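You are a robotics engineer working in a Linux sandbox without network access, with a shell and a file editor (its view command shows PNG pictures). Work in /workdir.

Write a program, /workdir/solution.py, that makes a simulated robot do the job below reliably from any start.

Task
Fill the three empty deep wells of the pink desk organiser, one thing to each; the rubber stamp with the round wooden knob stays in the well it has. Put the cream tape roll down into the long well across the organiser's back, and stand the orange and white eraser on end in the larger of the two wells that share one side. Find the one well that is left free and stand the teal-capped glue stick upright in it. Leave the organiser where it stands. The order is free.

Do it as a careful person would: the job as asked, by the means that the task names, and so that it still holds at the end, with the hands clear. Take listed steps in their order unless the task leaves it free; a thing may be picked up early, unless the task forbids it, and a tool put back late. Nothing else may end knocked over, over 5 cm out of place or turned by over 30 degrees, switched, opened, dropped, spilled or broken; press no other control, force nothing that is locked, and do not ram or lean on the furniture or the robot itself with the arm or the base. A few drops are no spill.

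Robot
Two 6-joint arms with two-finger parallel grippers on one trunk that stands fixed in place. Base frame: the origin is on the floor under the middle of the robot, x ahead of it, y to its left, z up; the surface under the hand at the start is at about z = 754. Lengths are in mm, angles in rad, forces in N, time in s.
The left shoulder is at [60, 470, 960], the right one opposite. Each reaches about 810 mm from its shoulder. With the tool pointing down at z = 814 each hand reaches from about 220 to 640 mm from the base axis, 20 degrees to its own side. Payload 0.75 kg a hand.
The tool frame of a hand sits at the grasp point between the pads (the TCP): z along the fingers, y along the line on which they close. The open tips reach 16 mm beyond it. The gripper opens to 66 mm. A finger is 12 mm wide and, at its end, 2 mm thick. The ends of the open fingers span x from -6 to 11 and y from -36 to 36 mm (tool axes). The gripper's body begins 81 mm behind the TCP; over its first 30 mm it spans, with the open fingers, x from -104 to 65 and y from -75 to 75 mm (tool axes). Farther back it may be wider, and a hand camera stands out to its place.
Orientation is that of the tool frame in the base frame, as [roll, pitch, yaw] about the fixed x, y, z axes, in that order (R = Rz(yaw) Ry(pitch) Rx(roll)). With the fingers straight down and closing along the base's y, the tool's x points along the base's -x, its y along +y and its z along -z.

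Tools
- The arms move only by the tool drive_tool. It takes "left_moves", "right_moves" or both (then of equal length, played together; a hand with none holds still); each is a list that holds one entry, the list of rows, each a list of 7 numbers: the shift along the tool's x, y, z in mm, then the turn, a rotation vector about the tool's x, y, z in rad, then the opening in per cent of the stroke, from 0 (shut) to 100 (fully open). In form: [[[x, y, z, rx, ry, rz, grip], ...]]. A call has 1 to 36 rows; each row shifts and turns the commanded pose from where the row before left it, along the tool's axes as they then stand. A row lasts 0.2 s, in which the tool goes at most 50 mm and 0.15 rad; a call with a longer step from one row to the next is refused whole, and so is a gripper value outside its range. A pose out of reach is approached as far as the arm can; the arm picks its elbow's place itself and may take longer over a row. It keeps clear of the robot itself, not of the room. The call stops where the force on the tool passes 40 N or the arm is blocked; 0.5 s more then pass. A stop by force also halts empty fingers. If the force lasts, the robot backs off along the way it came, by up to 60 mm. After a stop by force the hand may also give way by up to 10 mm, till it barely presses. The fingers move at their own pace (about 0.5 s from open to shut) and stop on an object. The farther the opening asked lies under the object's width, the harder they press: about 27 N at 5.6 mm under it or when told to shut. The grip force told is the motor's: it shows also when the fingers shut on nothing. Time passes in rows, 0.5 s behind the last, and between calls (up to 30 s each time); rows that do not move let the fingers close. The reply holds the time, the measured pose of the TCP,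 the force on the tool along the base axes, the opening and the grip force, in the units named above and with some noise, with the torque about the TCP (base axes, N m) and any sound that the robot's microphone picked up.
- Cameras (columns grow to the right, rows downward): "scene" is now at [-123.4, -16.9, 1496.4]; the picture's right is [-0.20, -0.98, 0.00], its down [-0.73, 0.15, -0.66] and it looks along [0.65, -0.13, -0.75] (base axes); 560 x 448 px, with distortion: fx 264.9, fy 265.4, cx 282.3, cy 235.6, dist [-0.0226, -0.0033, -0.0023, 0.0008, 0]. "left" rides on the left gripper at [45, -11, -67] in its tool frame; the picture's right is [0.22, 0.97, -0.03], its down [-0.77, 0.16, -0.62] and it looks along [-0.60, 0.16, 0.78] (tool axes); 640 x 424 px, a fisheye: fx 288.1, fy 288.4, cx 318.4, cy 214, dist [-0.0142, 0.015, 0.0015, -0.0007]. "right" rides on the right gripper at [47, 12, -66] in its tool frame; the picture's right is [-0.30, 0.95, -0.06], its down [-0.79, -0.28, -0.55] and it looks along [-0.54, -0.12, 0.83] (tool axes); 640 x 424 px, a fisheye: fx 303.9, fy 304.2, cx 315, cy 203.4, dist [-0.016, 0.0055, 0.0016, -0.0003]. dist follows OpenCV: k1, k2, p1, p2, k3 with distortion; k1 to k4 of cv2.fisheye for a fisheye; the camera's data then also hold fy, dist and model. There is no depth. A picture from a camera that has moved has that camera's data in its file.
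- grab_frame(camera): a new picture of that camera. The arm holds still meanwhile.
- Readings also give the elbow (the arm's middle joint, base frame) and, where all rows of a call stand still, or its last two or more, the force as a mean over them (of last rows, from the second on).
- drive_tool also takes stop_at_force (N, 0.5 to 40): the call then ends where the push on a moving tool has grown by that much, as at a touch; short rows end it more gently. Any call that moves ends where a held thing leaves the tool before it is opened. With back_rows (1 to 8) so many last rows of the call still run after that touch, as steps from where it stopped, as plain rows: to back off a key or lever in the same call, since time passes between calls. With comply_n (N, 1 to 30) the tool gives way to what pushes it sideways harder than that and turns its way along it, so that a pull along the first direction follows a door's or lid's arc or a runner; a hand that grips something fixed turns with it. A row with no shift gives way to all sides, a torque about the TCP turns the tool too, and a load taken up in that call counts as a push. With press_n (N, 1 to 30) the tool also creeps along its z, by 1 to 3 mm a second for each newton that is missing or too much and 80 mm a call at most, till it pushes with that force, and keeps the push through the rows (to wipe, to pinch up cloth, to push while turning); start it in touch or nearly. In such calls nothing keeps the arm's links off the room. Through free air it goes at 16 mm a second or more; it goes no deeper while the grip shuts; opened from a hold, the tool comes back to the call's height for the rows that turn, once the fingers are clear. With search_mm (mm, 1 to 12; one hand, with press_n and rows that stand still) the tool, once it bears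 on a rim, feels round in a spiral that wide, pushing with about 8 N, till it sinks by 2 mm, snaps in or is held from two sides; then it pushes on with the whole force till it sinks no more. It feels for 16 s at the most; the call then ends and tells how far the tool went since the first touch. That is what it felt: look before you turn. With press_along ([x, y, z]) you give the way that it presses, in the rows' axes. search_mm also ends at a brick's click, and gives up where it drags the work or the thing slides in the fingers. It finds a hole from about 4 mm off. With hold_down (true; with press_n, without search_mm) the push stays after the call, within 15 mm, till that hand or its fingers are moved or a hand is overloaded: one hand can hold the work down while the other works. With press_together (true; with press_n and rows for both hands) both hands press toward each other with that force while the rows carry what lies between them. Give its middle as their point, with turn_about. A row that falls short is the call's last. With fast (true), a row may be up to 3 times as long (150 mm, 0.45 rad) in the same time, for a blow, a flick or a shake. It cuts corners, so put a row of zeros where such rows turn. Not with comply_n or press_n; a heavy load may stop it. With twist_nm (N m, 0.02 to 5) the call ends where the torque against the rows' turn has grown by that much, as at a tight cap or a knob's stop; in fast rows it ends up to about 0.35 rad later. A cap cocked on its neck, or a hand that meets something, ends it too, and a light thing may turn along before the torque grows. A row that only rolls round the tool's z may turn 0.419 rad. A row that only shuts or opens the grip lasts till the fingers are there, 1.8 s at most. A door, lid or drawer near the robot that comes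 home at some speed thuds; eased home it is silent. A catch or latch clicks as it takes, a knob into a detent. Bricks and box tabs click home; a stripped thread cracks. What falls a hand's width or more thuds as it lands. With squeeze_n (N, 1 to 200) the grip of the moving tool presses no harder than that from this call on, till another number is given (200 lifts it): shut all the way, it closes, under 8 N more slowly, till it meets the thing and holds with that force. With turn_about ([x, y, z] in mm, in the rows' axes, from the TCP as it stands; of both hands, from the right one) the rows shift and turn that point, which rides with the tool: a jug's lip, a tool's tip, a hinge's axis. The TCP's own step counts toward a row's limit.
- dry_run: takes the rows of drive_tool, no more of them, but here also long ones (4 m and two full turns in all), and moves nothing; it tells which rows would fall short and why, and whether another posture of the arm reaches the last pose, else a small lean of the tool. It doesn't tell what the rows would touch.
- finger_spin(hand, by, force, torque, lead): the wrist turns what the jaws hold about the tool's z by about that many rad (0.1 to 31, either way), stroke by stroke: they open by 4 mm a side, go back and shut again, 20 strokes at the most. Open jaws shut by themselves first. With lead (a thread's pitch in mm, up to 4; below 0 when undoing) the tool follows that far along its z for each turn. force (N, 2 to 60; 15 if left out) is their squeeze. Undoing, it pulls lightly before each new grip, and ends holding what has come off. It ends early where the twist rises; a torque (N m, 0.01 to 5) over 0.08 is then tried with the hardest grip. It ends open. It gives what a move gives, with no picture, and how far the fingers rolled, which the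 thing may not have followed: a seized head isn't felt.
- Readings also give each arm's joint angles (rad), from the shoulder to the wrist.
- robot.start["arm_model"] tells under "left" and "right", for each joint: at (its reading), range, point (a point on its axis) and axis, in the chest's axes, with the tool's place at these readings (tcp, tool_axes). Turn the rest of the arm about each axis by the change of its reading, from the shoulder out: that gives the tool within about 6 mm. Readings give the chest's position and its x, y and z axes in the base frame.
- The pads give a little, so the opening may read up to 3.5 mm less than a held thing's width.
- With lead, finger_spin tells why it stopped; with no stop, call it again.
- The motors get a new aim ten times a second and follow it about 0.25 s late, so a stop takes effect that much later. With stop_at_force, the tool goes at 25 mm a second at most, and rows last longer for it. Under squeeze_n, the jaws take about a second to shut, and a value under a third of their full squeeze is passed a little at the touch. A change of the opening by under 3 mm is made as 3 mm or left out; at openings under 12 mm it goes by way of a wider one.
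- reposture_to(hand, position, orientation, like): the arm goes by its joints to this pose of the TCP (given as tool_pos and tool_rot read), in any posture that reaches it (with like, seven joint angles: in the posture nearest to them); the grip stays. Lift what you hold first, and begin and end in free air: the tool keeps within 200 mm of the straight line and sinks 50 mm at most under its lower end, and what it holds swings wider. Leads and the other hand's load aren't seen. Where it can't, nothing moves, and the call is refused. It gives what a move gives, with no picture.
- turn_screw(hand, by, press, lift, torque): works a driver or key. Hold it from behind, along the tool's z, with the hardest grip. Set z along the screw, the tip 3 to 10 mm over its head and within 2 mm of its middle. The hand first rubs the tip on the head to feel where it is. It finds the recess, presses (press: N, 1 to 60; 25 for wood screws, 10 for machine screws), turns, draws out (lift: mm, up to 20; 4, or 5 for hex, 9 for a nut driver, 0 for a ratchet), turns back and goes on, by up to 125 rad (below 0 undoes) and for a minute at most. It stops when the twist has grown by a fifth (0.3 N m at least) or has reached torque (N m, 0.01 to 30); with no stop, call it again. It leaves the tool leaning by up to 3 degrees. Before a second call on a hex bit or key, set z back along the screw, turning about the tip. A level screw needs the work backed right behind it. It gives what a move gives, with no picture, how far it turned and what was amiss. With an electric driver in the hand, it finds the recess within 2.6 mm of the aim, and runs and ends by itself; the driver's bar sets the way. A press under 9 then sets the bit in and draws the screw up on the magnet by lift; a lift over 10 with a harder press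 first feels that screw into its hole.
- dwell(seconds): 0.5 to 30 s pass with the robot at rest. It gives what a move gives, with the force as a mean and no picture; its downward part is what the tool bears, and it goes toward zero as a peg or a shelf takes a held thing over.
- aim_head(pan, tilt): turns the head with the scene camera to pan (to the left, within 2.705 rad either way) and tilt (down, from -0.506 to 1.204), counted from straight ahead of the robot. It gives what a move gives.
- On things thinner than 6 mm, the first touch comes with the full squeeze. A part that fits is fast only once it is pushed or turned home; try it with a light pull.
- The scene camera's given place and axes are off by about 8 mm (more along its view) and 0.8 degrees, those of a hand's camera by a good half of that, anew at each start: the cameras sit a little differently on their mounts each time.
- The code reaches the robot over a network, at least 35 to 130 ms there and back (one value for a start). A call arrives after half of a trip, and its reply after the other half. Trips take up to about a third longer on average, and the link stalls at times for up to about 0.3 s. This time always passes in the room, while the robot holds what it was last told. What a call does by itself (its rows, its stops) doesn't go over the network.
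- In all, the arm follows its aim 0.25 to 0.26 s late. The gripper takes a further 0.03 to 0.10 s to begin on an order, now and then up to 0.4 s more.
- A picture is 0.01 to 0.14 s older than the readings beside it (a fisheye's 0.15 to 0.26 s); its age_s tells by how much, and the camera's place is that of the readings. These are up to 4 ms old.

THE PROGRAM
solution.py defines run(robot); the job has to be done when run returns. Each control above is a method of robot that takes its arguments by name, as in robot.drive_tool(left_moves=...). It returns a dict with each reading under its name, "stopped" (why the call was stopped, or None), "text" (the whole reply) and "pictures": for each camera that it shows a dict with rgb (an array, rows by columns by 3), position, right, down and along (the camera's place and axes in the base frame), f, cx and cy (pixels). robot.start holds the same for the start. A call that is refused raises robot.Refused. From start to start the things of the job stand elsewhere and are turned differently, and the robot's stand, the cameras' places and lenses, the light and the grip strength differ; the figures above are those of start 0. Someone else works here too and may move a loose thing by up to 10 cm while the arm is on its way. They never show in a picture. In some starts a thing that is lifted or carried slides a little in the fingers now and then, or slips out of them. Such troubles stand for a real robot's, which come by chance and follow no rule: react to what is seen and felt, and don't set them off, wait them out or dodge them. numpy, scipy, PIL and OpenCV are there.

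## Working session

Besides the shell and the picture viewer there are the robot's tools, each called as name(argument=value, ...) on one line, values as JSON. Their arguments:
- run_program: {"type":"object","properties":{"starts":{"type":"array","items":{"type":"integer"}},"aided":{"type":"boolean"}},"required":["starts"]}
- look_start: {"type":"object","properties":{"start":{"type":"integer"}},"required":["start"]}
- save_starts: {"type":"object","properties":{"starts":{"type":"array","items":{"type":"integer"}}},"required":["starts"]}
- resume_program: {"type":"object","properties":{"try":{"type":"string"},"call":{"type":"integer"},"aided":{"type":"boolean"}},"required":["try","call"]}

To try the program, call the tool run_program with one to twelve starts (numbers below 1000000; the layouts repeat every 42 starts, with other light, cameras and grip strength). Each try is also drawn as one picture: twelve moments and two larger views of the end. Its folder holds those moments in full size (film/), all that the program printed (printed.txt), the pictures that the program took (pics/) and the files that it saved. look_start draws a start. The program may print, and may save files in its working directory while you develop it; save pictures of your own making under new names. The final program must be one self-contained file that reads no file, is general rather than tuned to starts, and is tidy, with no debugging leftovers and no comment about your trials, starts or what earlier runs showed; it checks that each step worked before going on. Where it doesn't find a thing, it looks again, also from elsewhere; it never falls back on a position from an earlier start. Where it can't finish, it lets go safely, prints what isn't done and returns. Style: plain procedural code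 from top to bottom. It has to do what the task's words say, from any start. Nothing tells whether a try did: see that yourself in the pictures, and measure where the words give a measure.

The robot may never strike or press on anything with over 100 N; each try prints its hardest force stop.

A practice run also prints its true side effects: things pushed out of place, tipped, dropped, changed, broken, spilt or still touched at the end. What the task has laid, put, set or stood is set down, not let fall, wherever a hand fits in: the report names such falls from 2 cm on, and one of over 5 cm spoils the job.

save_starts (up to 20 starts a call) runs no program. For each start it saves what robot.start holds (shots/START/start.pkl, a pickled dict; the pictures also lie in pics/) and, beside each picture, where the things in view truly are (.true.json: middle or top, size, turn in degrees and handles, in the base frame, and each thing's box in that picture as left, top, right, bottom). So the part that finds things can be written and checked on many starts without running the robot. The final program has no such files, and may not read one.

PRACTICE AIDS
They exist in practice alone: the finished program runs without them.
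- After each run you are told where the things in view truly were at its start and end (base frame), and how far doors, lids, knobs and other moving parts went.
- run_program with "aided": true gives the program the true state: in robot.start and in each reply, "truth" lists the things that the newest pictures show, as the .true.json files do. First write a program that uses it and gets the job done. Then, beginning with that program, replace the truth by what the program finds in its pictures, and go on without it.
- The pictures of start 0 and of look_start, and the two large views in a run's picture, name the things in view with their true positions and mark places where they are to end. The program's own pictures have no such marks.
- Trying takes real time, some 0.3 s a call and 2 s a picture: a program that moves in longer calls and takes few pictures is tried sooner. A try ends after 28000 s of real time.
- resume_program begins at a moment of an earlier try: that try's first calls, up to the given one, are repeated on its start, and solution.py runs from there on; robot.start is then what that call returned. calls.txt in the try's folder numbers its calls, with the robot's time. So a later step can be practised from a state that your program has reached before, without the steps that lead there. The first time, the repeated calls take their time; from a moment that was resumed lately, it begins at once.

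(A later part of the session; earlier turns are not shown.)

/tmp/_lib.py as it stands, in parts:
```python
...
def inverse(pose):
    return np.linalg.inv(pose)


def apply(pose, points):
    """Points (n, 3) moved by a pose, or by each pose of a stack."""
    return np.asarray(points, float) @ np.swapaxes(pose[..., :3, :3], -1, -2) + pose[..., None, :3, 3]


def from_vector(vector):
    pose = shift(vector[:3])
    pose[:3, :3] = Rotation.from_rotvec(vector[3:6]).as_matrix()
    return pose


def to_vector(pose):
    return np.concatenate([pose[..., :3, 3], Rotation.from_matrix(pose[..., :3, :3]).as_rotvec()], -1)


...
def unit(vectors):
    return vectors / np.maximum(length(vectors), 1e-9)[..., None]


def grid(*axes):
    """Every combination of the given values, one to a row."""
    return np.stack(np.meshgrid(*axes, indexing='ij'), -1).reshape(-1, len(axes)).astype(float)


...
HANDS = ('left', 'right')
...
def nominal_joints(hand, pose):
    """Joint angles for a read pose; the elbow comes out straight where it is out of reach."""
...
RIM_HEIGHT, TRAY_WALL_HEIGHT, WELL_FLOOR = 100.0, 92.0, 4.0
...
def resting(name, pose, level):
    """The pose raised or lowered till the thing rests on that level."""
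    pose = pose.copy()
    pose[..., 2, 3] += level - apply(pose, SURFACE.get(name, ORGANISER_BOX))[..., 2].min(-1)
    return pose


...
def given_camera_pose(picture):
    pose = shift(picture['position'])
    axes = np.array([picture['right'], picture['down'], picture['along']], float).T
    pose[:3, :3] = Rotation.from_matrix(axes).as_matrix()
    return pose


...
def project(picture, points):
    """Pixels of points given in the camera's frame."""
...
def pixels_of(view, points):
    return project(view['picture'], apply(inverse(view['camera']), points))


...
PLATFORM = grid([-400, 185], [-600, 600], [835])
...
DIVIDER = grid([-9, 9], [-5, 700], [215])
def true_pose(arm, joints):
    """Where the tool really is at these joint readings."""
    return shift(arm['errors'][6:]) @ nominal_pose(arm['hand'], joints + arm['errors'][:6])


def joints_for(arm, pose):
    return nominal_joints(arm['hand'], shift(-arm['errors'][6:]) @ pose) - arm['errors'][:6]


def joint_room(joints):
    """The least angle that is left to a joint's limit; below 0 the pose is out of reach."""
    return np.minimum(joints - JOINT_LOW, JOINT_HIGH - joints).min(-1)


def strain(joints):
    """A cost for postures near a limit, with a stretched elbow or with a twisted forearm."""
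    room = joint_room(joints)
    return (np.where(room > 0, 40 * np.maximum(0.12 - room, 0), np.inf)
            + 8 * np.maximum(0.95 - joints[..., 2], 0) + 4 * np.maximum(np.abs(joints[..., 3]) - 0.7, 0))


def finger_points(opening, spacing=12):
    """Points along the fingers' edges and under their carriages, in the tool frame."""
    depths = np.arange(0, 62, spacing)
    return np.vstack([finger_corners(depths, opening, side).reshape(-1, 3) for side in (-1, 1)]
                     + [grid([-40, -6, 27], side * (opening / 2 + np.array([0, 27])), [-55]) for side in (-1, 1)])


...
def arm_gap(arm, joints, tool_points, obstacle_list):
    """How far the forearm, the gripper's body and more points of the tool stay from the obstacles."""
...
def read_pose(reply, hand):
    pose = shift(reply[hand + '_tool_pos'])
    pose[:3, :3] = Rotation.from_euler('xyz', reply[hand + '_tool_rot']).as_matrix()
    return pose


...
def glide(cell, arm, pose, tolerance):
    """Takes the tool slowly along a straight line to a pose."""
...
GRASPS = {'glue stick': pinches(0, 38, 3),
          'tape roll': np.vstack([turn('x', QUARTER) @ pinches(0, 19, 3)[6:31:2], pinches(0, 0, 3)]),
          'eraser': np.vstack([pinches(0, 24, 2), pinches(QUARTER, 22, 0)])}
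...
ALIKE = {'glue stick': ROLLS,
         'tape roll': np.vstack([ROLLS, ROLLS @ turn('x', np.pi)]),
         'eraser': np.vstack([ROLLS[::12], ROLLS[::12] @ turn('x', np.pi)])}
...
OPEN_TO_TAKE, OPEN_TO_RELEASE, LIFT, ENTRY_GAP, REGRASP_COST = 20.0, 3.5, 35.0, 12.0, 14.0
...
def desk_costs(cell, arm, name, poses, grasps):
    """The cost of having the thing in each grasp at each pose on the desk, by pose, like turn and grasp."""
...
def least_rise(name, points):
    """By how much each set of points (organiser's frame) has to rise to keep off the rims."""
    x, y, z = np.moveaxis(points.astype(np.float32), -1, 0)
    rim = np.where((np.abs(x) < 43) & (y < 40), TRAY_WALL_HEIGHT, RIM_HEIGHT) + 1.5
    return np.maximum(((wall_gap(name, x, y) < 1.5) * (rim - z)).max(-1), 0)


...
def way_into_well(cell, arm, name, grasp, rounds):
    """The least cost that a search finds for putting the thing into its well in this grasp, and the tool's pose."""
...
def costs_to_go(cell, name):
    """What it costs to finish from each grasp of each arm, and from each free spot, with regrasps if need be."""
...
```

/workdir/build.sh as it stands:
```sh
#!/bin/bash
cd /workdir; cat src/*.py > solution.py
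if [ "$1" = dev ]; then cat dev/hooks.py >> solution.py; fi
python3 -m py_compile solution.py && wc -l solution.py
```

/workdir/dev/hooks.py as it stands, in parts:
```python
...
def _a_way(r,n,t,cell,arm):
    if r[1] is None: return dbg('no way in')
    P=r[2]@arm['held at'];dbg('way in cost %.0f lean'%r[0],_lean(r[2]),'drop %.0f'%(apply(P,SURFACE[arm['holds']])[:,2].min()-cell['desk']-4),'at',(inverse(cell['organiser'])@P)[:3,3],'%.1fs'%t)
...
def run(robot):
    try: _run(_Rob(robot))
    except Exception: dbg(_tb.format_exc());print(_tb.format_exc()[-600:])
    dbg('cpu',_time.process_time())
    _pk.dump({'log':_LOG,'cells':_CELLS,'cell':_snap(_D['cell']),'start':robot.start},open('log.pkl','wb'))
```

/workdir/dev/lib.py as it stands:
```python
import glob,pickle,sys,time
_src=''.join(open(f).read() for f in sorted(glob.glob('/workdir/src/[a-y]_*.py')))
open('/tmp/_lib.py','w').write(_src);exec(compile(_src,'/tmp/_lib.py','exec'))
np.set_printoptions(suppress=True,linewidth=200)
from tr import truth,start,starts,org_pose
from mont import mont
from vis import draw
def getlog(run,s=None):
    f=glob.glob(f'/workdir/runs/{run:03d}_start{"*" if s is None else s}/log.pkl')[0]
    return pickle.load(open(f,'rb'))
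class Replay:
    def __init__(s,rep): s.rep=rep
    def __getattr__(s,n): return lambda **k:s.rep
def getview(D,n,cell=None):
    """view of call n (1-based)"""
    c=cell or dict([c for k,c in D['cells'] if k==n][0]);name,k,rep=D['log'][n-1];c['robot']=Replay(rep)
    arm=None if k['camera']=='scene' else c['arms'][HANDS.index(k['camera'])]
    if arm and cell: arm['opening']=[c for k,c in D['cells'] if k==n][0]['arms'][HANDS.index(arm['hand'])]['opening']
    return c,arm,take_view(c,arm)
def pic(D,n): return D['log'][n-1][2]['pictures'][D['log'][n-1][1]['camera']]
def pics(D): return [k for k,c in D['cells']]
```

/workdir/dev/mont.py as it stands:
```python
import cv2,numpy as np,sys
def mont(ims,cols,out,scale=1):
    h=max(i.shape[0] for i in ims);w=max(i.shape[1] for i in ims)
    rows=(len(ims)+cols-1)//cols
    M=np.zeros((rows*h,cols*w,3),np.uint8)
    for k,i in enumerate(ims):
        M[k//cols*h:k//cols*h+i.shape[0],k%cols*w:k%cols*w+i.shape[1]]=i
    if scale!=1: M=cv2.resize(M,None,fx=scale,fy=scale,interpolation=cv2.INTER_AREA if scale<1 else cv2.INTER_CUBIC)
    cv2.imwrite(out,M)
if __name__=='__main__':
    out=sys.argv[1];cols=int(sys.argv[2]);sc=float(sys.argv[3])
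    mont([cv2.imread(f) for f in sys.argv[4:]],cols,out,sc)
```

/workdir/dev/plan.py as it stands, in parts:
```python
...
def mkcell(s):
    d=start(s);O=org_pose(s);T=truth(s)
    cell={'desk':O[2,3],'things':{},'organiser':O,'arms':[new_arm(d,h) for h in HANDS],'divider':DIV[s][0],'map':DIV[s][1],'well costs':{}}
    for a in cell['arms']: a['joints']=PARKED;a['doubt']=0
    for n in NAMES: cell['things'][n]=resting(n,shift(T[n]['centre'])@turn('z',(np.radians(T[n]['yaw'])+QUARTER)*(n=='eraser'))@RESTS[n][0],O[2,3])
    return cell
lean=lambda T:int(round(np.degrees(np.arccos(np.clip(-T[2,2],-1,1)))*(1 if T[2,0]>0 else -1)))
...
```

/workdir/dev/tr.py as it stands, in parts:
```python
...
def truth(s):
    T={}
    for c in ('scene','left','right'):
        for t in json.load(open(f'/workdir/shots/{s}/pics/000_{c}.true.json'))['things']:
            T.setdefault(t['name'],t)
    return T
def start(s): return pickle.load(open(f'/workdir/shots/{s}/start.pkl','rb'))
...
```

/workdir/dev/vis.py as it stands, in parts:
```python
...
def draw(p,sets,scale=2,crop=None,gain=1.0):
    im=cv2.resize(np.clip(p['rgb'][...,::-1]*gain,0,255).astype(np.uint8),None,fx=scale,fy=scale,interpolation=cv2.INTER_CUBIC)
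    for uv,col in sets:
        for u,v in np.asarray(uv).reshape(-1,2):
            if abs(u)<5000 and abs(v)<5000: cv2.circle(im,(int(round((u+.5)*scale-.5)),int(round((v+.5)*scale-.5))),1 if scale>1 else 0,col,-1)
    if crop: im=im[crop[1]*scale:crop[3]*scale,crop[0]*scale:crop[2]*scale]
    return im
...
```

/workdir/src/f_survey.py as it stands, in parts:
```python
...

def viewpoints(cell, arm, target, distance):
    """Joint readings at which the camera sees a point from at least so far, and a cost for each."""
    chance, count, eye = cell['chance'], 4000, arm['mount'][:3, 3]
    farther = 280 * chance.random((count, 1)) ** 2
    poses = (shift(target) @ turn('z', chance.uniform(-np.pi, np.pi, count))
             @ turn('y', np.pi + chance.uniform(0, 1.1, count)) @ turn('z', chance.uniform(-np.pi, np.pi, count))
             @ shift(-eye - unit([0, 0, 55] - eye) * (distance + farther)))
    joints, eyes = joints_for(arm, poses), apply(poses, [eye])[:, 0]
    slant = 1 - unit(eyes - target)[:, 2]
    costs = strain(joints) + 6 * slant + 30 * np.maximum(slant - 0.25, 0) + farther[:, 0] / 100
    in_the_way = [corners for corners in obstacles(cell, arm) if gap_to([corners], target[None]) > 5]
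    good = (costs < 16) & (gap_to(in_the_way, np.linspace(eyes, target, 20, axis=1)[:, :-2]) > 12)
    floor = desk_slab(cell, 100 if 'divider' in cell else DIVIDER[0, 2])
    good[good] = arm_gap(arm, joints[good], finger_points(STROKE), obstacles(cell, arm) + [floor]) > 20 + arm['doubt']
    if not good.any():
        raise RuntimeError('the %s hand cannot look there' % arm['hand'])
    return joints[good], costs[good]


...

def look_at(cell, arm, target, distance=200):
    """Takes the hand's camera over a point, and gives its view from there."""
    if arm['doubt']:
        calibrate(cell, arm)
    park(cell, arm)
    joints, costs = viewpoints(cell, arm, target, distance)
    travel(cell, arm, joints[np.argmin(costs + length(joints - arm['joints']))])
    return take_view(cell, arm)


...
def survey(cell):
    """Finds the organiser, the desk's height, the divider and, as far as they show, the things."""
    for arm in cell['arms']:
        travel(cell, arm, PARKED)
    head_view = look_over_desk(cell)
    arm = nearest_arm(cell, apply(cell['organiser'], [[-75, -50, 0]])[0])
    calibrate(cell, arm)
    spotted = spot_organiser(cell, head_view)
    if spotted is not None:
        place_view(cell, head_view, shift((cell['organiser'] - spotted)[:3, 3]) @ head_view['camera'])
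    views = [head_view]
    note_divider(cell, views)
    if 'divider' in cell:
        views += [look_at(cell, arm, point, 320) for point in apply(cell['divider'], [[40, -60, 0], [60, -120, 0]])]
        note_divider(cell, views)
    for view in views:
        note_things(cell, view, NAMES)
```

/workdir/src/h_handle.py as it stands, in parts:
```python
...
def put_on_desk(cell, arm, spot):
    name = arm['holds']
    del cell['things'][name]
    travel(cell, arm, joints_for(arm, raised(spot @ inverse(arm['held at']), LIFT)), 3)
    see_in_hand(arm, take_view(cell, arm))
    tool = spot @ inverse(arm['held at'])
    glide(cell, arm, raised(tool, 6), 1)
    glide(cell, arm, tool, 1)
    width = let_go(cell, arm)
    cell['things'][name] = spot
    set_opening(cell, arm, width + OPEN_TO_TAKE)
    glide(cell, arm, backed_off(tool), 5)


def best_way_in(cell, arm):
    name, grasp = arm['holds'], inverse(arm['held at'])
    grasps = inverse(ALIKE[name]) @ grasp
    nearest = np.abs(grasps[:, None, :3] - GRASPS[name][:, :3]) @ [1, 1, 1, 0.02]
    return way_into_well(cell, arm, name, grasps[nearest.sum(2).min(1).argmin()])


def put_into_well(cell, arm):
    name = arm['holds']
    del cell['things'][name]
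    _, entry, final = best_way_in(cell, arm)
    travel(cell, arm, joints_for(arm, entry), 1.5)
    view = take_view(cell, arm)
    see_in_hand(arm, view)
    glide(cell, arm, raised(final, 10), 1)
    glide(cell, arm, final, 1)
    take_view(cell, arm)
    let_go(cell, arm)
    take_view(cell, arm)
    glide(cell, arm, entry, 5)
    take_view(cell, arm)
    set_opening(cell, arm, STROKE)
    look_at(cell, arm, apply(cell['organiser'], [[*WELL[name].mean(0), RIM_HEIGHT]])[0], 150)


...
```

```bash
cd /workdir && python3 - <<'EOF'
s=open('src/h_handle.py').read()
a=s.index("def best_way_in(");b=s.index("def put_into_well(")
s=s[:a]+'''def best_way_in(cell, arm):
    cost, tool = way_into_well(cell, arm, arm['holds'], inverse(arm['held at']), 10)
    entry = resting(arm['holds'], tool @ arm['held at'], cell['desk'] + RIM_HEIGHT + ENTRY_GAP) @ inverse(arm['held at'])
    return cost, entry, tool


'''+s[b:]
s=s.replace("    glide(cell, arm, tool, 1)\n    width","    glide(cell, arm, tool, 3)\n    width")
open('src/h_handle.py','w').write(s)
s=open('src/f_survey.py').read()
s=s.replace("""    slant = 1 - unit(eyes - target)[:, 2]
    costs = strain(joints) + 6 * slant + 30 * np.maximum(slant - 0.25, 0) + farther[:, 0] / 100""","""    slant = 1 - unit(eyes - target)[:, 2]
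    costs = (strain(joints) + 6 * slant + 30 * np.maximum(slant - 0.25, 0) + 100 * np.maximum(least_slant - slant, 0)
             + farther[:, 0] / 100)""")
s=s.replace("def viewpoints(cell, arm, target, distance):","def viewpoints(cell, arm, target, distance, least_slant=0):")
s=s.replace("def look_at(cell, arm, target, distance=200):","def look_at(cell, arm, target, distance=180, least_slant=0.12):")
s=s.replace("joints, costs = viewpoints(cell, arm, target, distance)","joints, costs = viewpoints(cell, arm, target, distance, least_slant)")
s=s.replace("look_at(cell, arm, point, 320)","look_at(cell, arm, point, 320, 0)")
open('src/f_survey.py','w').write(s)
s=open('src/h_handle.py').read()
s=s.replace("RIM_HEIGHT]])[0], 150)","RIM_HEIGHT]])[0], 150, 0)")
open('src/h_handle.py','w').write(s)
s=open('dev/hooks.py').read()
s=s.replace("if r[1] is None: return","if not np.isfinite(r[0]): return")
open('dev/hooks.py','w').write(s)
EOF
bash build.sh dev
```

```text
1407 solution.py
```

run_program(starts=[0,12,27,29], aided=true)

```text
start 0: the program ran to its end; ended at 487 s after 229 calls; force stops 0; side effects: none; picture: runs/011_start0/film.png
truly, at the start (base frame, mm): tape roll middle [286.0, 107.0, 762.0], turned 156.0 degrees; glue stick middle [446.0, 67.0, 802.0], turned -37.0 degrees; pink organiser small well top [522.0, 134.0, 758.0], turned -95.0 degrees; eraser middle [441.0, -141.0, 760.0], turned -117.0 degrees; upper drawer of the pink organiser middle [535.0, 59.0, 810.0], slid to 0.0 (shut 0.0, open 72.0); lower drawer of the pink organiser middle [535.0, 59.0, 770.0], slid to 0.0 (shut 0.0, open 72.0); desk organiser middle [568.0, 57.0, 804.0], turned -95.0 degrees; rubber stamp middle [540.0, -14.0, 797.0], turned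 -5.0 degrees
truly, at the end (base frame, mm): tape roll middle [618.0, 88.0, 783.0], turned -63.0 degrees; glue stick middle [520.0, 134.0, 806.0], turned -47.0 degrees; pink organiser small well top [521.0, 134.0, 758.0], turned -95.0 degrees; eraser middle [441.0, -141.0, 760.0], turned -117.0 degrees; pink organiser square well top [568.0, 130.0, 758.0], turned -95.0 degrees; rubber stamp middle [539.0, -14.0, 797.0], turned -5.0 degrees; upper drawer of the pink organiser middle [533.0, 59.0, 810.0], slid to 0.0 (shut 0.0, open 72.0); lower drawer of the pink organiser middle [533.0, 59.0, 770.0], slid to 0.0 (shut 0.0, open 72.0); desk organiser middle [567.0, 56.0, 804.0], turned -95.0 degrees; printed sheet middle [657.0, -275.0, 754.0], its own corners [[505.0, -174.0, 754.0], [511.0, -384.0, 756.0], [808.0, -374.0, 762.0], [802.0, -165.0, 754.0]], 100% lying open; printed sheet middle [737.0, -383.0, 754.0], its own corners [[631.0, -531.0, 754.0], [841.0, -533.0, 754.0], [843.0, -236.0, 754.0], [633.0, -234.0, 754.0]], 100% lying open
truly, parts that move: upper drawer of the pink organiser slides from 0 (shut) to 72 (open) mm: 0 at the start, 0 to 0 on the way, 0 at the end; lower drawer of the pink organiser slides from 0 (shut) to 72 (open) mm: 0 at the start, 0 to 0 on the way, 0 at the end
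Traceback (most recent call last):
  File "solution.py", line 1404, in run
    try: _run(_Rob(robot))
         ~~~~^^^^^^^^^^^^^
  File "solution.py", line 1336, in run
    put_away(cell, name)
    ~~~~~~~~^^^^^^^^^^^^
  File "solution.py", line 1324, in put_away
    arm = take(cell, name)
  File "solution.py", line 1263, in take
    arm = reach_for(cell, name)
  File "solution.py", line 1245, in reach_for
    raise RuntimeError('the %s cannot be reached' % name)
RuntimeError: the eraser cannot be reached

start 12: the program ran to its end; ended at 378 s after 170 calls; force stops 0; side effects: tape is still touched; picture: runs/011_start12/film.png
truly, at the start (base frame, mm): tape roll middle [279.0, -37.0, 751.0], turned 23.0 degrees; glue stick middle [284.0, 77.0, 791.0], turned -107.0 degrees; pink organiser small well top [568.0, 136.0, 747.0], turned -104.0 degrees; eraser middle [287.0, -167.0, 749.0], turned -167.0 degrees; upper drawer of the pink organiser middle [569.0, 60.0, 799.0], slid to 0.0 (shut 0.0, open 72.0); lower drawer of the pink organiser middle [569.0, 60.0, 760.0], slid to 0.0 (shut 0.0, open 72.0); rubber stamp middle [563.0, -14.0, 786.0], turned -14.0 degrees; desk organiser middle [601.0, 52.0, 793.0], turned -104.0 degrees
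truly, at the end (base frame, mm): tape roll middle [631.0, -26.0, 873.0], turned -89.0 degrees; glue stick middle [567.0, 134.0, 795.0], turned -135.0 degrees; pink organiser small well top [568.0, 136.0, 747.0], turned -104.0 degrees; eraser middle [287.0, -167.0, 749.0], turned -167.0 degrees; rubber stamp middle [563.0, -14.0, 786.0], turned -14.0 degrees; desk organiser middle [601.0, 52.0, 793.0], turned -104.0 degrees; upper drawer of the pink organiser middle [569.0, 60.0, 799.0], slid to 0.0 (shut 0.0, open 72.0); lower drawer of the pink organiser middle [569.0, 60.0, 760.0], slid to 0.0 (shut 0.0, open 72.0); printed sheet middle [647.0, -253.0, 744.0], its own corners [[486.0, -168.0, 743.0], [513.0, -376.0, 745.0], [807.0, -337.0, 752.0], [781.0, -130.0, 743.0]], 100% lying open; printed sheet middle [738.0, -353.0, 743.0], its own corners [[647.0, -511.0, 743.0], [856.0, -491.0, 743.0], [828.0, -196.0, 743.0], [619.0, -215.0, 743.0]], 100% lying open; charging connector middle [1018.0, -113.0, 746.0], turned -90.0 degrees
truly, parts that move: upper drawer of the pink organiser slides from 0 (shut) to 72 (open) mm: 0 at the start, 0 to 0 on the way, 0 at the end; lower drawer of the pink organiser slides from 0 (shut) to 72 (open) mm: 0 at the start, 0 to 0 on the way, 0 at the end
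n(_Rob(robot))
         ~~~~^^^^^^^^^^^^^
  File "solution.py", line 1336, in run
    put_away(cell, name)
    ~~~~~~~~^^^^^^^^^^^^
  File "solution.py", line 1327, in put_away
    return put_into_well(cell, arm)
  File "solution.py", line 1308, in put_into_well
    travel(cell, arm, joints_for(arm, entry), 1.5)
    ~~~~~~^^^^^^^^^^^^^^^^^^^^^^^^^^^^^^^^^^^^^^^^
  File "solution.py", line 775, in travel
    return settle(cell, arm, joints, tolerance)
  File "solution.py", line 767, in settle
    raise RuntimeError('the %s hand is held up' % arm['hand'])
RuntimeError: the right hand is held up

start 27: the program ran to its end; ended at 138 s after 60 calls; force stops 0; side effects: none; picture: runs/011_start27/film.png
truly, at the start (base frame, mm): tape roll middle [460.0, -96.0, 750.0], turned 147.0 degrees; glue stick middle [301.0, 70.0, 790.0], turned 116.0 degrees; pink organiser small well top [564.0, -21.0, 746.0], turned -108.0 degrees; eraser middle [374.0, -167.0, 748.0], turned -37.0 degrees; upper drawer of the pink organiser middle [558.0, -96.0, 798.0], slid to 0.0 (shut 0.0, open 72.0); rubber stamp middle [546.0, -169.0, 785.0], turned -18.0 degrees; lower drawer of the pink organiser middle [558.0, -96.0, 759.0], slid to 0.0 (shut 0.0, open 72.0); desk organiser middle [590.0, -107.0, 792.0], turned -108.0 degrees
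truly, at the end (base frame, mm): tape roll middle [460.0, -96.0, 750.0], turned 147.0 degrees; glue stick middle [563.0, -20.0, 794.0], turned -107.0 degrees; pink organiser small well top [564.0, -18.0, 746.0], turned -109.0 degrees; eraser middle [374.0, -167.0, 748.0], turned -37.0 degrees; upper drawer of the pink organiser middle [558.0, -94.0, 798.0], slid to 0.0 (shut 0.0, open 72.0); lower drawer of the pink organiser middle [558.0, -94.0, 759.0], slid to 0.0 (shut 0.0, open 72.0); rubber stamp middle [545.0, -167.0, 785.0], turned -19.0 degrees; desk organiser middle [590.0, -105.0, 792.0], turned -109.0 degrees
truly, parts that move: upper drawer of the pink organiser slides from 0 (shut) to 72 (open) mm: 0 at the start, 0 to 0 on the way, 0 at the end; lower drawer of the pink organiser slides from 0 (shut) to 72 (open) mm: 0 at the start, 0 to 0 on the way, 0 at the end
 File "solution.py", line 1324, in put_away
    arm = take(cell, name)
  File "solution.py", line 1263, in take
    arm = reach_for(cell, name)
  File "solution.py", line 1230, in reach_for
    arm, like, grasp = choose_take(cell, name)
                       ~~~~~~~~~~~^^^^^^^^^^^^
  File "solution.py", line 1359, in w
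    n=len(_LOG);t=_time.process_time();r=f(*a,**k)
                                         ~^^^^^^^^
  File "solution.py", line 1174, in choose_take
    raise RuntimeError('no hand can bring the %s to its well' % name)
RuntimeError: no hand can bring the tape roll to its well

start 29: the program ran to its end; ended at 230 s after 108 calls; force stops 1, the hardest at 40 N; side effects: tape is still touched; picture: runs/011_start29/film.png
truly, at the start (base frame, mm): tape roll middle [282.0, 97.0, 753.0], turned -20.0 degrees; glue stick middle [304.0, 177.0, 793.0], turned -25.0 degrees; pink organiser small well top [507.0, 142.0, 749.0], turned -100.0 degrees; eraser middle [365.0, -181.0, 751.0], turned 102.0 degrees; rubber stamp middle [512.0, -8.0, 788.0], turned -10.0 degrees; upper drawer of the pink organiser middle [513.0, 66.0, 801.0], slid to 0.0 (shut 0.0, open 72.0); lower drawer of the pink organiser middle [513.0, 66.0, 761.0], slid to 0.0 (shut 0.0, open 72.0); desk organiser middle [546.0, 60.0, 795.0], turned -100.0 degrees
truly, at the end (base frame, mm): tape roll middle [606.0, 80.0, 818.0], turned 74.0 degrees; glue stick middle [506.0, 145.0, 797.0], turned 172.0 degrees; pink organiser small well top [505.0, 143.0, 749.0], turned -100.0 degrees; eraser middle [365.0, -181.0, 751.0], turned 102.0 degrees; pink organiser square well top [552.0, 135.0, 749.0], turned -100.0 degrees; desk organiser middle [544.0, 62.0, 795.0], turned -100.0 degrees; upper drawer of the pink organiser middle [511.0, 68.0, 801.0], slid to 0.0 (shut 0.0, open 72.0); lower drawer of the pink organiser middle [511.0, 68.0, 761.0], slid to 0.0 (shut 0.0, open 72.0); rubber stamp middle [511.0, -6.0, 788.0], turned -10.0 degrees
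truly, parts that move: upper drawer of the pink organiser slides from 0 (shut) to 72 (open) mm: 0 at the start, 0 to 0 on the way, 0 at the end; lower drawer of the pink organiser slides from 0 (shut) to 72 (open) mm: 0 at the start, 0 to 0 on the way, 0 at the end
le "solution.py", line 1327, in put_away
    return put_into_well(cell, arm)
  File "solution.py", line 1312, in put_into_well
    glide(cell, arm, final, 1)
    ~~~~~^^^^^^^^^^^^^^^^^^^^^
  File "solution.py", line 1359, in w
    n=len(_LOG);t=_time.process_time();r=f(*a,**k)
                                         ~^^^^^^^^
  File "solution.py", line 787, in glide
    settle(cell, arm, path[-1], tolerance)
    ~~~~~~^^^^^^^^^^^^^^^^^^^^^^^^^^^^^^^^
  File "solution.py", line 767, in settle
    raise RuntimeError('the %s hand is held up' % arm['hand'])
RuntimeError: the left hand is held up
```

```bash
cd /workdir && sed -i "s/;print(_tb.format_exc()\[-600:\])/;print(_tb.format_exc()[-80:])/" dev/hooks.py; echo S0; grep -v "^\[2[0-9]\]\|^\[4\]" runs/011_start0/debug.txt | awk -F'[][]' '$2>95 && $2<165' | cut -c1-140; echo S12; awk -F'[][]' '$2>128' runs/011_start12/debug.txt | cut -c1-140 | grep '^\['; echo S27;  awk -F'[][]' '$2>40' runs/011_start27/debug.txt | cut -c1-140| grep '^\['; echo S29;  awk -F'[][]' '$2>88' runs/011_start29/debug.txt | cut -c1-200| grep '^\['
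```

```text
S0
[96] glide left calls 1 err [ 2.3 -3.   1.9] [-9.6 16.7  5.5] F [2.5, -1.6, -8.9] z 86.5
[97] in hand [-0.  1.] deg 0.6 cost 0.22 open 15.3
[97] way in cost 78 lean -37 drop 38 at [-36.   48.   66.8] 0.0s
[97] way in cost 78 lean -37 drop 38 at [-36.   48.   66.8] 0.0s
[101] in hand [-0.2  1. ] deg 0.3 cost 0.18 open 15.3
[106] glide left calls 5 err [-0.4 -0.  -0.3] [-0.5 -0.7  7.7] F [-5.2, 2.5, -6.6] z 108.9
[108] glide left calls 2 err [ 0.5 -0.1  0.2] [-4.4 -6.7 -5.8] F [-3.5, 1.3, 4.4] z 98.9
[110] opening 19.6 -> 19.2 0.1 []
[113] glide left calls 2 err [-0.2 -0.8 -0.1] [ 4.   6.3 -1.4] F [14.1, -5.5, -5.4] z 169.1
[115] opening 66.0 -> 66.0 0.0 []
[117] plan take eraser right lean 0 3.0s
[134] calibrated right calls 17 res mm [2.2 0.8 1.6 1.1 1.4 0.7 1.3] mrad [ 6.4  6.7 13.4 10.1  6.   4.6  9.6] err [   9.8    4.     6.6 -12
[136] seen eraser [ 439.  -151.3  758.9] up [ 0.  1. -0.] yaw -28 vs truth [-6.   4.5 -0.2] 0.4s
[136] plan take eraser right lean 0 1.9s
[137] opening 42.0 -> 42.0 0.1 []
[140] seen eraser [ 438.8 -152.1  758.9] up [ 0.  1. -0.] yaw -28 vs truth [-6.1  3.7 -0.2] 0.3s
[141] glide right calls 1 err [-0.5  0.7 -0.5] [-4.8  2.7 -4.9] F [1.8, 1.3, 5.1] z 41.8
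[142] glide right calls 1 err [-0.2  0.5  0.5] [-0.   0.2  1.6] F [0.0, 0.6, 5.0] z 21.8
[143] seen eraser [ 448.6 -133.5  758.9] up [ 0.  1. -0.] yaw 152 vs truth [ 3.7 22.3 -0.2] 0.6s
[145] glide right calls 2 err [ 0.  -0.6 -0.1] [2.7 3.4 7.5] F [-0.1, -0.1, -9.3] z 71.8
[145] plan take eraser right lean 0 1.8s
[147] seen eraser [ 439.2 -151.9  758.9] up [ 0.  1. -0.] yaw -28 vs truth [-5.7  3.9 -0.2] 0.3s
[147] plan take eraser right lean 0 1.7s
[148] opening 42.0 -> 42.0 0.2 []
[151] seen eraser [ 438.7 -152.2  758.9] up [ 0.  1. -0.] yaw -28 vs truth [-6.2  3.6 -0.2] 0.3s
[152] glide right calls 1 err [1.6 0.5 0.4] [ 1.  -0.3  2.6] F [4.0, 1.8, 5.8] z 41.8
[153] glide right calls 1 err [-0.3  0.2  0.4] [-0.2 -0.8  1.8] F [3.9, 2.5, 4.7] z 21.8
[154] seen eraser [ 448.7 -133.6  758.9] up [0. 1. 0.] yaw 152 vs truth [ 3.8 22.3 -0.2] 0.5s
[156] glide right calls 2 err [ 0.6 -1.   0.3] [ 1.6  2.9 -4.2] F [-1.9, 0.0, -9.0] z 71.8
[156] plan take eraser right lean 0 1.8s
[158] seen eraser [ 439.1 -152.   758.9] up [0. 1. 0.] yaw -28 vs truth [-5.8  3.8 -0.2] 0.5s
[158] plan take eraser right lean 0 1.8s
[159] opening 42.0 -> 42.0 0.1 []
[162] seen eraser [ 438.8 -152.4  758.9] up [0. 1. 0.] yaw -28 vs truth [-6.2  3.4 -0.2] 0.2s
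[163] glide right calls 1 err [0.2 0.1 0.7] [2.7 2.8 0.6] F [3.6, 3.2, 5.0] z 41.8
S12
[129] opening 20.0 -> 20.4 0.1 []
[130] opening 36.5 -> 36.4 0.1 []
[131] glide left calls 1 err [-0.5 -0.5 -4.7] [-5.1 -3.8 -0.1] F [11.3, -18.6, -7.4] z 82.4
[131] plan take tape roll right lean 35 2.1s
[149] calibrated right calls 18 res mm [0.5 0.4 0.7 0.4 0.3 0.5 0.2] mrad [3.2 2.4 4.4 3.2 2.9 3.6 1.5] err [  1.4   3.   -1.7  -2.4  14.4 -
[151] seen tape roll [ 436.4 -113.4  765.3] up [-0.  1. -0.] yaw -47 vs truth [-0.6 -1.5  0. ] 0.0s
[151] plan take tape roll right lean 5 2.0s
[152] opening 36.0 -> 36.0 0.0 []
[155] seen tape roll [ 436.6 -112.9  765.3] up [0. 1. 0.] yaw 134 vs truth [-0.4 -0.9  0. ] 0.0s
[157] glide right calls 2 err [-0.6 -0.4 -0.6] [-3.   4.  -5.3] F [-1.2, 0.2, 4.8] z 71.0
[159] glide right calls 2 err [-0.3  0.1 -0.3] [-1.5  1.1  2.6] F [1.5, 1.5, 5.4] z 51.1
[160] seen tape roll [ 436.4 -112.3  765.3] up [-0.  1.  0.] yaw -46 vs truth [-0.6 -0.4  0. ] 0.1s
[161] opening 0.0 -> 15.3 24.2 []
[162] in hand [ 0.  -0.9] deg 0.3 cost 0.53 open 15.3
[164] glide right calls 2 err [ 0.4 -0.   0.9] [-1.9 -0.1 -0.8] F [-0.2, 0.9, -7.7] z 85.8
[165] in hand [-0. -1.] deg 0.3 cost 0.64 open 15.3
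[165] way in cost 165 lean -41 drop 46 at [66.1 48.1 75.5] 0.0s
[165] way in cost 165 lean -41 drop 46 at [66.1 48.1 75.5] 0.0s
[170] Traceback (most recent call last):
[170] cpu 39.386950707
S27
[41] in hand [ 0. -0.] deg -1.3 cost 0.41 open 23.0
[42] glide left calls 1 err [ 0.8 -0.8 -0.2] [ 2.8 -0.1  3.8] F [10.1, -9.1, -7.4] z 133.3
[43] in hand [ 0.1 -0.6] deg -0.7 cost 0.41 open 23.0
[43] way in cost 15 lean -45 drop 8 at [-73.  -52.6  60.7] 0.1s
[43] way in cost 15 lean -45 drop 8 at [-73.  -52.6  60.7] 0.1s
[47] in hand [ 0.1 -0.6] deg -1.0 cost 0.34 open 23.0
[48] glide left calls 1 err [ 0.1 -0.3 -0.1] [ 0.9 -3.   0.4] F [0.9, -2.0, 4.9] z 120.5
[49] glide left calls 1 err [0.3 0.3 0. ] [-3.7 -0.3  1.2] F [-0.5, -0.1, 5.2] z 110.5
[51] opening 27.9 -> 28.1 0.0 []
[54] glide left calls 2 err [-0.1  0.1  3.3] [0.7 2.2 4.7] F [15.9, -18.5, -2.6] z 210.3
[56] opening 66.0 -> 65.9 0.1 []
[58] plan take tape roll left lean 35 3.4s
[60] seen tape roll [458.5 -92.  746.2] up [0. 0. 1.] yaw 0 vs truth [-0.3  4.8  0. ] 0.1s
[60] Traceback (most recent call last):
[60] cpu 13.890692577
S29
[89] seen tape roll [321.5 148.7 769.2] up [-0.  1.  0.] yaw -14 vs truth [-1.6 -4.7  0. ] 0.0s
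[90] opening 0.0 -> 49.0 21.7 []
[91] in hand [-0.2 -0.1] deg 1.1 cost 0.28 open 49.0
[92] glide left calls 1 err [-0.9  1.4 -0.7] [-8.2 -7.6  7. ] F [-1.1, 2.0, -9.5] z 72.6
[93] in hand [-0.2 -0.1] deg 1.3 cost 0.24 open 49.0
[93] way in cost 75 lean -25 drop 36 at [-29.2  55.4  66.1] 0.0s
[93] way in cost 75 lean -25 drop 36 at [-29.2  55.4  66.1] 0.0s
[98] in hand [-0.1  0.7] deg -18.8 cost 0.81 open 49.0
[99] STOPPED time_s: 209.8
[101] glide left calls 3 err [-0.   0.4  0.5] [-2.1  2.3 -2.3] F [-7.7, 6.4, -6.6] z 88.9
[108] Traceback (most recent call last):
[108] cpu 24.904023623
```

```bash
cd /workdir/dev && cat >> lib.py <<'EOF'
def cmds(D):
    """per drive call: n, hand, command joints, read joints, reply"""
    P={h:read_pose(D['start'],h) for h in HANDS};out=[]
    for n,(name,k,rep) in enumerate(D['log'],1):
        if name!='drive_tool': continue
        h='left' if 'left_moves' in k else 'right';Q=[nominal_joints(h,P[h])]
        for row in k[h+'_moves'][0]: P[h]=P[h]@from_vector(row[:6]);Q.append(nominal_joints(h,P[h]))
        out.append((n,h,np.array(Q),nominal_joints(h,read_pose(rep,h)),rep))
        if rep['stopped']: P[h]=read_pose(rep,h)
    return out
def trace(r,s,a,b):
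    for n,h,Q,q,rep in cmds(getlog(r,s)):
        if a<=n<=b: print(n,h,len(Q)-1,'q',q.round(3),'lag',((q-Q[-1])*1000).round(0),'F',rep[h+'_force'],rep['stopped'] or '')
EOF
python3 -c "
from lib import *
trace(11,12,166,170);trace(11,29,94,108);trace(11,27,44,55)
print(getlog(11,12)['log'][167][2]['text'][-500:])
"
```

```text
166 right 34 q [ 0.611  1.028  0.529  0.208  0.871 -0.133] lag [-4.  3. -9.  1. 11.  7.] F [-33.0, -22.1, -2.4] 
167 right 6 q [ 0.614  1.035  0.521  0.213  0.857 -0.138] lag [-4. -7.  4.  6. -4.  1.] F [10.7, 5.6, 6.4] 
168 right 6 q [ 0.615  1.05   0.515  0.209  0.873 -0.143] lag [-3. -2. -2. 11. -1. -3.] F [6.0, 4.3, 5.1] 
169 right 5 q [ 0.615  1.061  0.494  0.202  0.894 -0.139] lag [ -3.   9. -17.  11.  14.   0.] F [-31.2, -21.5, -3.3] 
170 right 5 q [ 0.615  1.064  0.502  0.198  0.882 -0.14 ] lag [-3. 12.  1. 11. -2.  0.] F [-23.4, -16.3, -3.5] 
94 left 33 q [ 0.648  0.989  0.543 -0.078  1.167  0.438] lag [  3.   9. -26.   6.  19.   1.] F [-13.7, 10.3, -1.1] 
95 left 6 q [ 0.644  0.995  0.574 -0.091  1.151  0.433] lag [  3.  15. -25.   9.  15.  -4.] F [-6.0, 2.6, 1.3] 
96 left 5 q [ 0.643  0.991  0.576 -0.089  1.15   0.431] lag [  2.  55. -23.   3.  14.  -5.] F [5.9, -5.5, -6.5] 
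97 left 5 q [ 0.643  0.986  0.57  -0.084  1.156  0.43 ] lag [  2.  56. -29.   5.  21.  -7.] F [3.2, -2.8, -6.5] 
99 left 20 q [ 0.644  0.985  0.577 -0.089  1.149  0.438] lag [  -2.  -24. -152.   26.  181.  -45.] F [-21.5, 15.9, -5.6] stopped in row 3 (left hand): the force on the tool passed its limit at 40 N (the readings are from after the stop); the commanded pose is now the measured one
100 left 35 q [ 0.644  1.031  0.703 -0.107  0.983  0.473] lag [ -2. -15.  -0.   0.  -3.  -1.] F [-14.6, 10.1, 2.7] 
101 left 5 q [ 0.644  1.028  0.695 -0.105  0.995  0.473] lag [ -2.  27. -11.   2.   9.  -1.] F [-7.7, 6.4, -6.6] 
102 left 7 q [ 0.644  1.039  0.709 -0.107  0.964  0.473] lag [ -2. -12. -12.   2.   7.  -4.] F [-8.2, 6.4, 3.9] 
103 left 5 q [ 0.644  1.037  0.717 -0.106  0.96   0.474] lag [ -2. -13.  -4.   3.  -8.  -3.] F [-10.5, 7.8, 2.0] 
104 left 5 q [ 0.644  1.036  0.701 -0.109  0.979  0.475] lag [ -2.  26. -20.   3.  11.  -2.] F [4.4, -2.8, -3.0] 
105 left 5 q [ 0.644  1.038  0.717 -0.107  0.948  0.472] lag [ -2.  28. -20.   4.   6.  -4.] F [27.5, -20.6, -3.0] 
106 left 5 q [ 0.644  1.038  0.723 -0.109  0.953  0.479] lag [ -2.  31. -14.   2.  -6.   2.] F [26.4, -19.0, -5.4] 
107 left 5 q [ 0.644  1.034  0.729 -0.108  0.957  0.477] lag [-2. 31. -8.  3. -4.  1.] F [-2.9, 1.5, -6.6] 
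108 left 5 q [ 0.644  1.031  0.706 -0.107  0.97   0.473] lag [ -2.  29. -14.   4.   8.  -4.] F [10.9, -9.4, -3.7] 
44 left 21 q [ 0.789  0.702  0.712  0.163  1.053 -0.811] lag [-3. -7.  6.  6.  6. -6.] F [-7.9, 9.4, -2.7] 
45 left 20 q [ 0.845  0.812  0.85  -0.368  0.737  0.476] lag [-3. -5. -8.  3.  5. -3.] F [-2.0, 4.2, 4.1] 
46 left 5 q [ 0.847  0.82   0.853 -0.366  0.735  0.481] lag [-2. -9. -5.  6.  6.  1.] F [0.4, -0.1, 5.1] 
48 left 21 q [ 0.847  0.92   0.974 -0.495  0.531  0.629] lag [-1. -9. -3.  2.  2.  5.] F [0.9, -2.0, 4.9] 
49 left 6 q [ 0.847  0.936  0.976 -0.513  0.52   0.649] lag [-0. -8. -5. -4.  5.  9.] F [-0.5, -0.1, 5.2] 
51 left 3 q [ 0.847  0.936  0.975 -0.51   0.521  0.651] lag [-0. -8. -6. -0.  6. 11.] F [-7.1, 9.2, 0.1] 
53 left 23 q [ 0.847  0.845  0.835 -0.361  0.746  0.462] lag [ 3. 48. -7.  3.  9.  5.] F [0.3, -1.3, -9.1] 
54 left 6 q [ 0.846  0.824  0.838 -0.361  0.748  0.461] lag [ 3. 41. -4.  3.  7.  4.] F [15.9, -18.5, -2.6] 
6.1, 1252.0]
right_tool_pos: [629.0, -29.1, 910.5]
right_tool_rot: [2.988, 0.716, -2.517]
right_force: [6.0, 4.3, 5.1]
right_torque: [-0.28, 0.23, 0.02]
right_grip_width: 15.3
right_grasp_force: 23.8
right_joint angles: [0.616, 1.051, 0.0, 0.511, 0.208, 0.876, -0.141]
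right_elbow: [297.1, -303.0, 1057.0]
right joints allow a turn about the tool's z of: [3.142, -2.793]
chest position: [0.1, 0.0, 959.9]
chest axes: [[1.0, 0.0, 0.0], [0.0, 1.0, 0.0], [0.0, 0.0, 1.0]]
head pan, tilt: [-0.312, 0.972]
```

```bash
cd /workdir/dev && python3 -c "
from lib import *
for s,n,a,b in ((12,165,166,170),(29,93,100,108)):
    D=getlog(11,s);c=[c for k,c in D['cells'] if k==n][0];arm=[a for a in c['arms'] if a['holds']][0]
    cost,e,t=best_way_in(c,arm);print(cost,joints_for(arm,e).round(3),joints_for(arm,t).round(3))
    for n,h,Q,q,rep in cmds(D):
        if a<=n<=b:
            T=true_pose(arm,q);G=e if s==12 else t
            pts=apply(inverse(c['organiser'])@T,np.vstack([finger_points(rep[h+'_grip_width'],3)]))
            print(n,(T-G)[:3,3].round(1),(to_vector(inverse(G)@T)[3:]*1000).round(),'dcmd',((Q[-1]-Q[0])*1000).round(),'rise',least_rise(arm['holds'],pts).round(1),'div',arm_gap(arm,q,finger_points(50),[apply(c['divider'],DIVIDER)]).round(1))
"
```

```text
165.3467540091147 [ 0.614  1.042  0.527  0.21   0.865 -0.143] [ 0.614  1.086  0.649  0.246  0.704 -0.195]
166 [ 0.5 -1.7  8.4] [ 2. -6.  9.] dcmd [-210.  339. -711.  303. -297. 1296.] rise 0.0 div 292.7
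167 [1.8 1.7 8.9] [ -0. -21.   5.] dcmd [  2.  17. -22.   0.  -0.  -0.] rise 0.0 div 290.5
168 [-0.5  1.  -1.6] [-2.  4. -2.] dcmd [ 0. 10. -0. -9. 13.  0.] rise 0.0 div 289.9
169 [-0.7  0.1 -3.2] [ 1. 16. -5.] dcmd [ 0.  0. -6. -8.  6.  0.] rise 0.0 div 290.0
170 [ 0.1 -0.5 -7.5] [ 5. 16. -6.] dcmd [ 0. -0. -9. -3.  4.  0.] rise 0.0 div 290.3
75.49334699958969 [ 0.644  0.991  0.564 -0.089  1.158  0.437] [ 0.644  1.038  0.71  -0.107  0.967  0.476]
100 [-0.2  0.4  6.3] [-2.  2.  0.] dcmd [   2.   61.  127.  -18. -163.   36.] rise 0.0 div 20.8
101 [-0.   0.4 10.5] [-2.  2. -2.] dcmd [  0. -44.   2.  -0.  -0.   0.] rise 0.0 div 20.8
102 [ 0.5 -0.7  0.5] [ 2. -3.  3.] dcmd [  0.  50.  15.  -2. -28.   3.] rise 0.0 div 21.3
103 [-0.4 -0.2 -1.4] [ 2. -0.  2.] dcmd [-0.  0. -0.  0. 11. -0.] rise 3.1 div 20.9
104 [0.5 0.1 4.4] [-2. -1. -0.] dcmd [  0. -41.   0.  -2.  -0.   0.] rise 0.0 div 21.0
105 [ 1.4 -1.4 -0.8] [  7. -11.   4.] dcmd [  0.   0.  15.  -0. -27.   0.] rise 1.0 div 21.4
106 [-0.2  0.1 -3. ] [ 1. -2. -0.] dcmd [ 0. -3.  0. -0. 17.  0.] rise 4.8 div 20.8
107 [-1.6  1.1 -3. ] [-1.  4.  1.] dcmd [ 0. -5.  0. -0.  3.  0.] rise 5.4 div 20.1
108 [ 1.1 -0.7  5.8] [ 3. -7.  1.] dcmd [  0.  -0. -16.   0.  -0.  -0.] rise 0.0 div 21.2
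```

```bash
cd /workdir/dev && python3 -c "
from lib import *
import plan
for c,name in ((getlog(11,27)['cell'],'tape roll'),(plan.mkcell(23),'eraser')):
  if name=='eraser': c['things']={name:c['things'][name]}
  print((inverse(c['organiser'])@c['things'][name])[:3,3].round(),{k:v[:3,3].round() for k,v in c['things'].items()})
  for arm in c['arms']:
    print(arm['hand'],arm['joints'].round(2),desk_costs(c,arm,name,c['things'][name][None],GRASPS[name])[0].min(0).round())
  print(costs_to_go(c,name)[0].round())
"
```

```text
[  27. -128.    8.] {'tape roll': array([458., -92., 746.]), 'eraser': array([ 376., -165.,  744.])}
left [ 1.02  0.75  0.99 -0.02  1.    0.94] [inf inf inf inf inf inf inf inf inf inf inf inf inf inf inf inf inf inf inf inf inf inf  5.  3.  3. 17. inf inf inf inf inf inf inf inf inf inf inf  6.  2.  8. inf inf inf inf inf inf inf inf inf
 inf]
right [ 0.28 -0.49  1.8   0.02  1.75  0.28] [inf inf inf inf inf inf inf inf inf inf inf inf inf inf inf inf inf inf inf inf inf inf inf inf inf inf inf inf inf inf inf inf inf inf inf inf inf inf inf inf inf inf inf inf inf inf inf inf inf
 inf]
[[ inf  inf  inf  inf  inf  inf  inf  inf  inf  inf  inf  inf  inf  inf  inf  inf  inf  inf  inf  inf  inf  inf  inf  inf  inf  inf  inf  inf  inf  inf  inf  inf  inf  inf  inf  inf  inf  inf  inf
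   inf  inf  inf  inf  inf  inf  inf  inf  inf  inf  inf]
 [ 64.  60.  58.  59.  62.  63.  68.  69.  63.  62.  62.  66.  69.  73.  70.  76.  77.  73.  78.  75.  79.  79.  80. 102. 102. 102. 102. 102. 102. 102. 102. 102. 102. 102. 102. 102. 102. 102.  81.
   79.  79.  76.  75.  73.  77.  73.  78.  73.  71.  70.]]
[ 165. -312.    6.] {'eraser': array([ 232., -235.,  752.])}
left [ 0.3  -0.5   1.8   0.    1.75  0.3 ] [inf inf inf inf inf inf inf inf inf inf inf inf inf inf inf inf inf inf inf inf inf inf inf inf inf inf inf inf inf inf inf inf inf inf inf inf inf inf inf inf inf inf inf inf inf inf inf inf inf
 inf inf inf inf inf inf inf inf inf inf inf inf inf inf inf inf inf inf inf inf inf inf inf inf inf]
right [ 0.3  -0.5   1.8   0.    1.75  0.3 ] [inf inf inf inf inf inf inf inf inf inf inf inf inf inf inf inf inf inf inf inf inf inf inf inf inf inf inf inf inf inf inf inf inf inf inf inf inf inf inf inf inf inf inf inf inf inf inf inf inf
 inf inf inf inf inf inf inf inf inf inf inf inf inf inf inf inf inf inf inf inf inf inf inf inf inf]
[[74. 74. 74. 74. 74. 74. 62. 60. 60. 60. 56. 45. 45. 49. 59. 59. 59. 59. 59. 59. 59. 59. 59. 53. 52. 58. 59. 60. 60. 61. 69. 74. 74. 74. 74. 74. 74. 75. 75. 75. 75. 75. 75. 64. 62. 60. 60. 59. 55.
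  54. 58. 59. 59. 59. 59. 59. 59. 59. 59. 59. 59. 58. 59. 60. 60. 61. 64. 73. 75. 75. 75. 75. 75. 75.]
 [74. 74. 74. 74. 74. 74. 60. 60. 60. 60. 57. 52. 56. 59. 59. 59. 59. 59. 59. 59. 59. 59. 59. 59. 59. 59. 59. 60. 60. 60. 67. 74. 74. 74. 74. 74. 74. 75. 75. 75. 75. 75. 75. 62. 61. 61. 60. 59. 59.
  59. 59. 59. 59. 59. 59. 59. 59. 59. 59. 59. 59. 59. 59. 60. 61. 61. 62. 70. 75. 75. 75. 75. 75. 75.]]
```

```bash
cd /workdir/dev && python3 -c "
from lib import *
import plan
c=plan.mkcell(23);name='eraser';arm=c['arms'][1];print(truth(23)['eraser'],c['desk'])
for like in ALIKE[name]:
  T=c['things'][name]@like@GRASPS[name][37:];g=(T[:,2,2]<-.45);q=joints_for(arm,T[g])
  print([plan.lean(t) for t in T[g]],joint_room(q).round(2),arm_gap(arm,q,finger_points(42),[PLATFORM]).round())
ims=[]
for s in (23,1):
  p=start(s)['pictures']['scene'];C=given_camera_pose(p)
  ims.append(draw(p,[(project(p,apply(inverse(C),grid([185],np.arange(-600,600,10),[835]))),(0,255,0))],1,gain=1.8))
D=getlog(10,1)
for n in (95,107,187,195):
  c,arm,v=getview(D,n)
  ims.append(draw(v['picture'],[(pixels_of(v,grid([185],np.arange(-600,600,5),[835])),(0,255,0)),(pixels_of(v,grid([185],np.arange(-600,600,5),[800])),(0,0,255))],1,gain=2))
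mont(ims,3,'/tmp/m.png',.85)
"
```

```text
{'name': 'eraser', 'centre': [232.0, -235.0, 751.0], 'size': [62.0, 22.0, 12.0], 'yaw': -75.0, 'tilt': 0, 'foot_top_z': [746.0, 757.0], 'box': [366, 305, 391, 316]} 746.0
[-60, -55, -50, -45, -40, -35, -30, -25, -20, -15, -10, -5, 0] [-0.19 -0.14 -0.07  0.01  0.11  0.21  0.18  0.11  0.05  0.03  0.04  0.08  0.14] [-4. -5. -7. -6. -6. -7. -8. -5. -7. -5. -2. -3. -5.]
[0, 5, 10, 15, 20, 25, 30, 35, 40, 45, 50, 55, 60] [0.13 0.07 0.03 0.02 0.05 0.11 0.18 0.2  0.15 0.13 0.12 0.13 0.14] [ 0.  1. -4. -4. -8. -6. -6. -8. -6. -5. -7. -6. -4.]
[0, 5, 10, 15, 20, 25, 30, 35, 40, 45, 50, 55, 60] [0.19 0.28 0.37 0.46 0.55 0.65 0.61 0.56 0.5  0.44 0.39 0.33 0.27] [-12. -16. -19. -21. -22. -23. -29. -36. -44. -52. -57. -57. -63.]
[-60, -55, -50, -45, -40, -35, -30, -25, -20, -15, -10, -5, 0] [0.12 0.12 0.13 0.14 0.16 0.18 0.21 0.24 0.29 0.35 0.36 0.27 0.18] [-55. -53. -46. -38. -32. -25. -20. -18. -17. -16. -14. -13. -11.]
```

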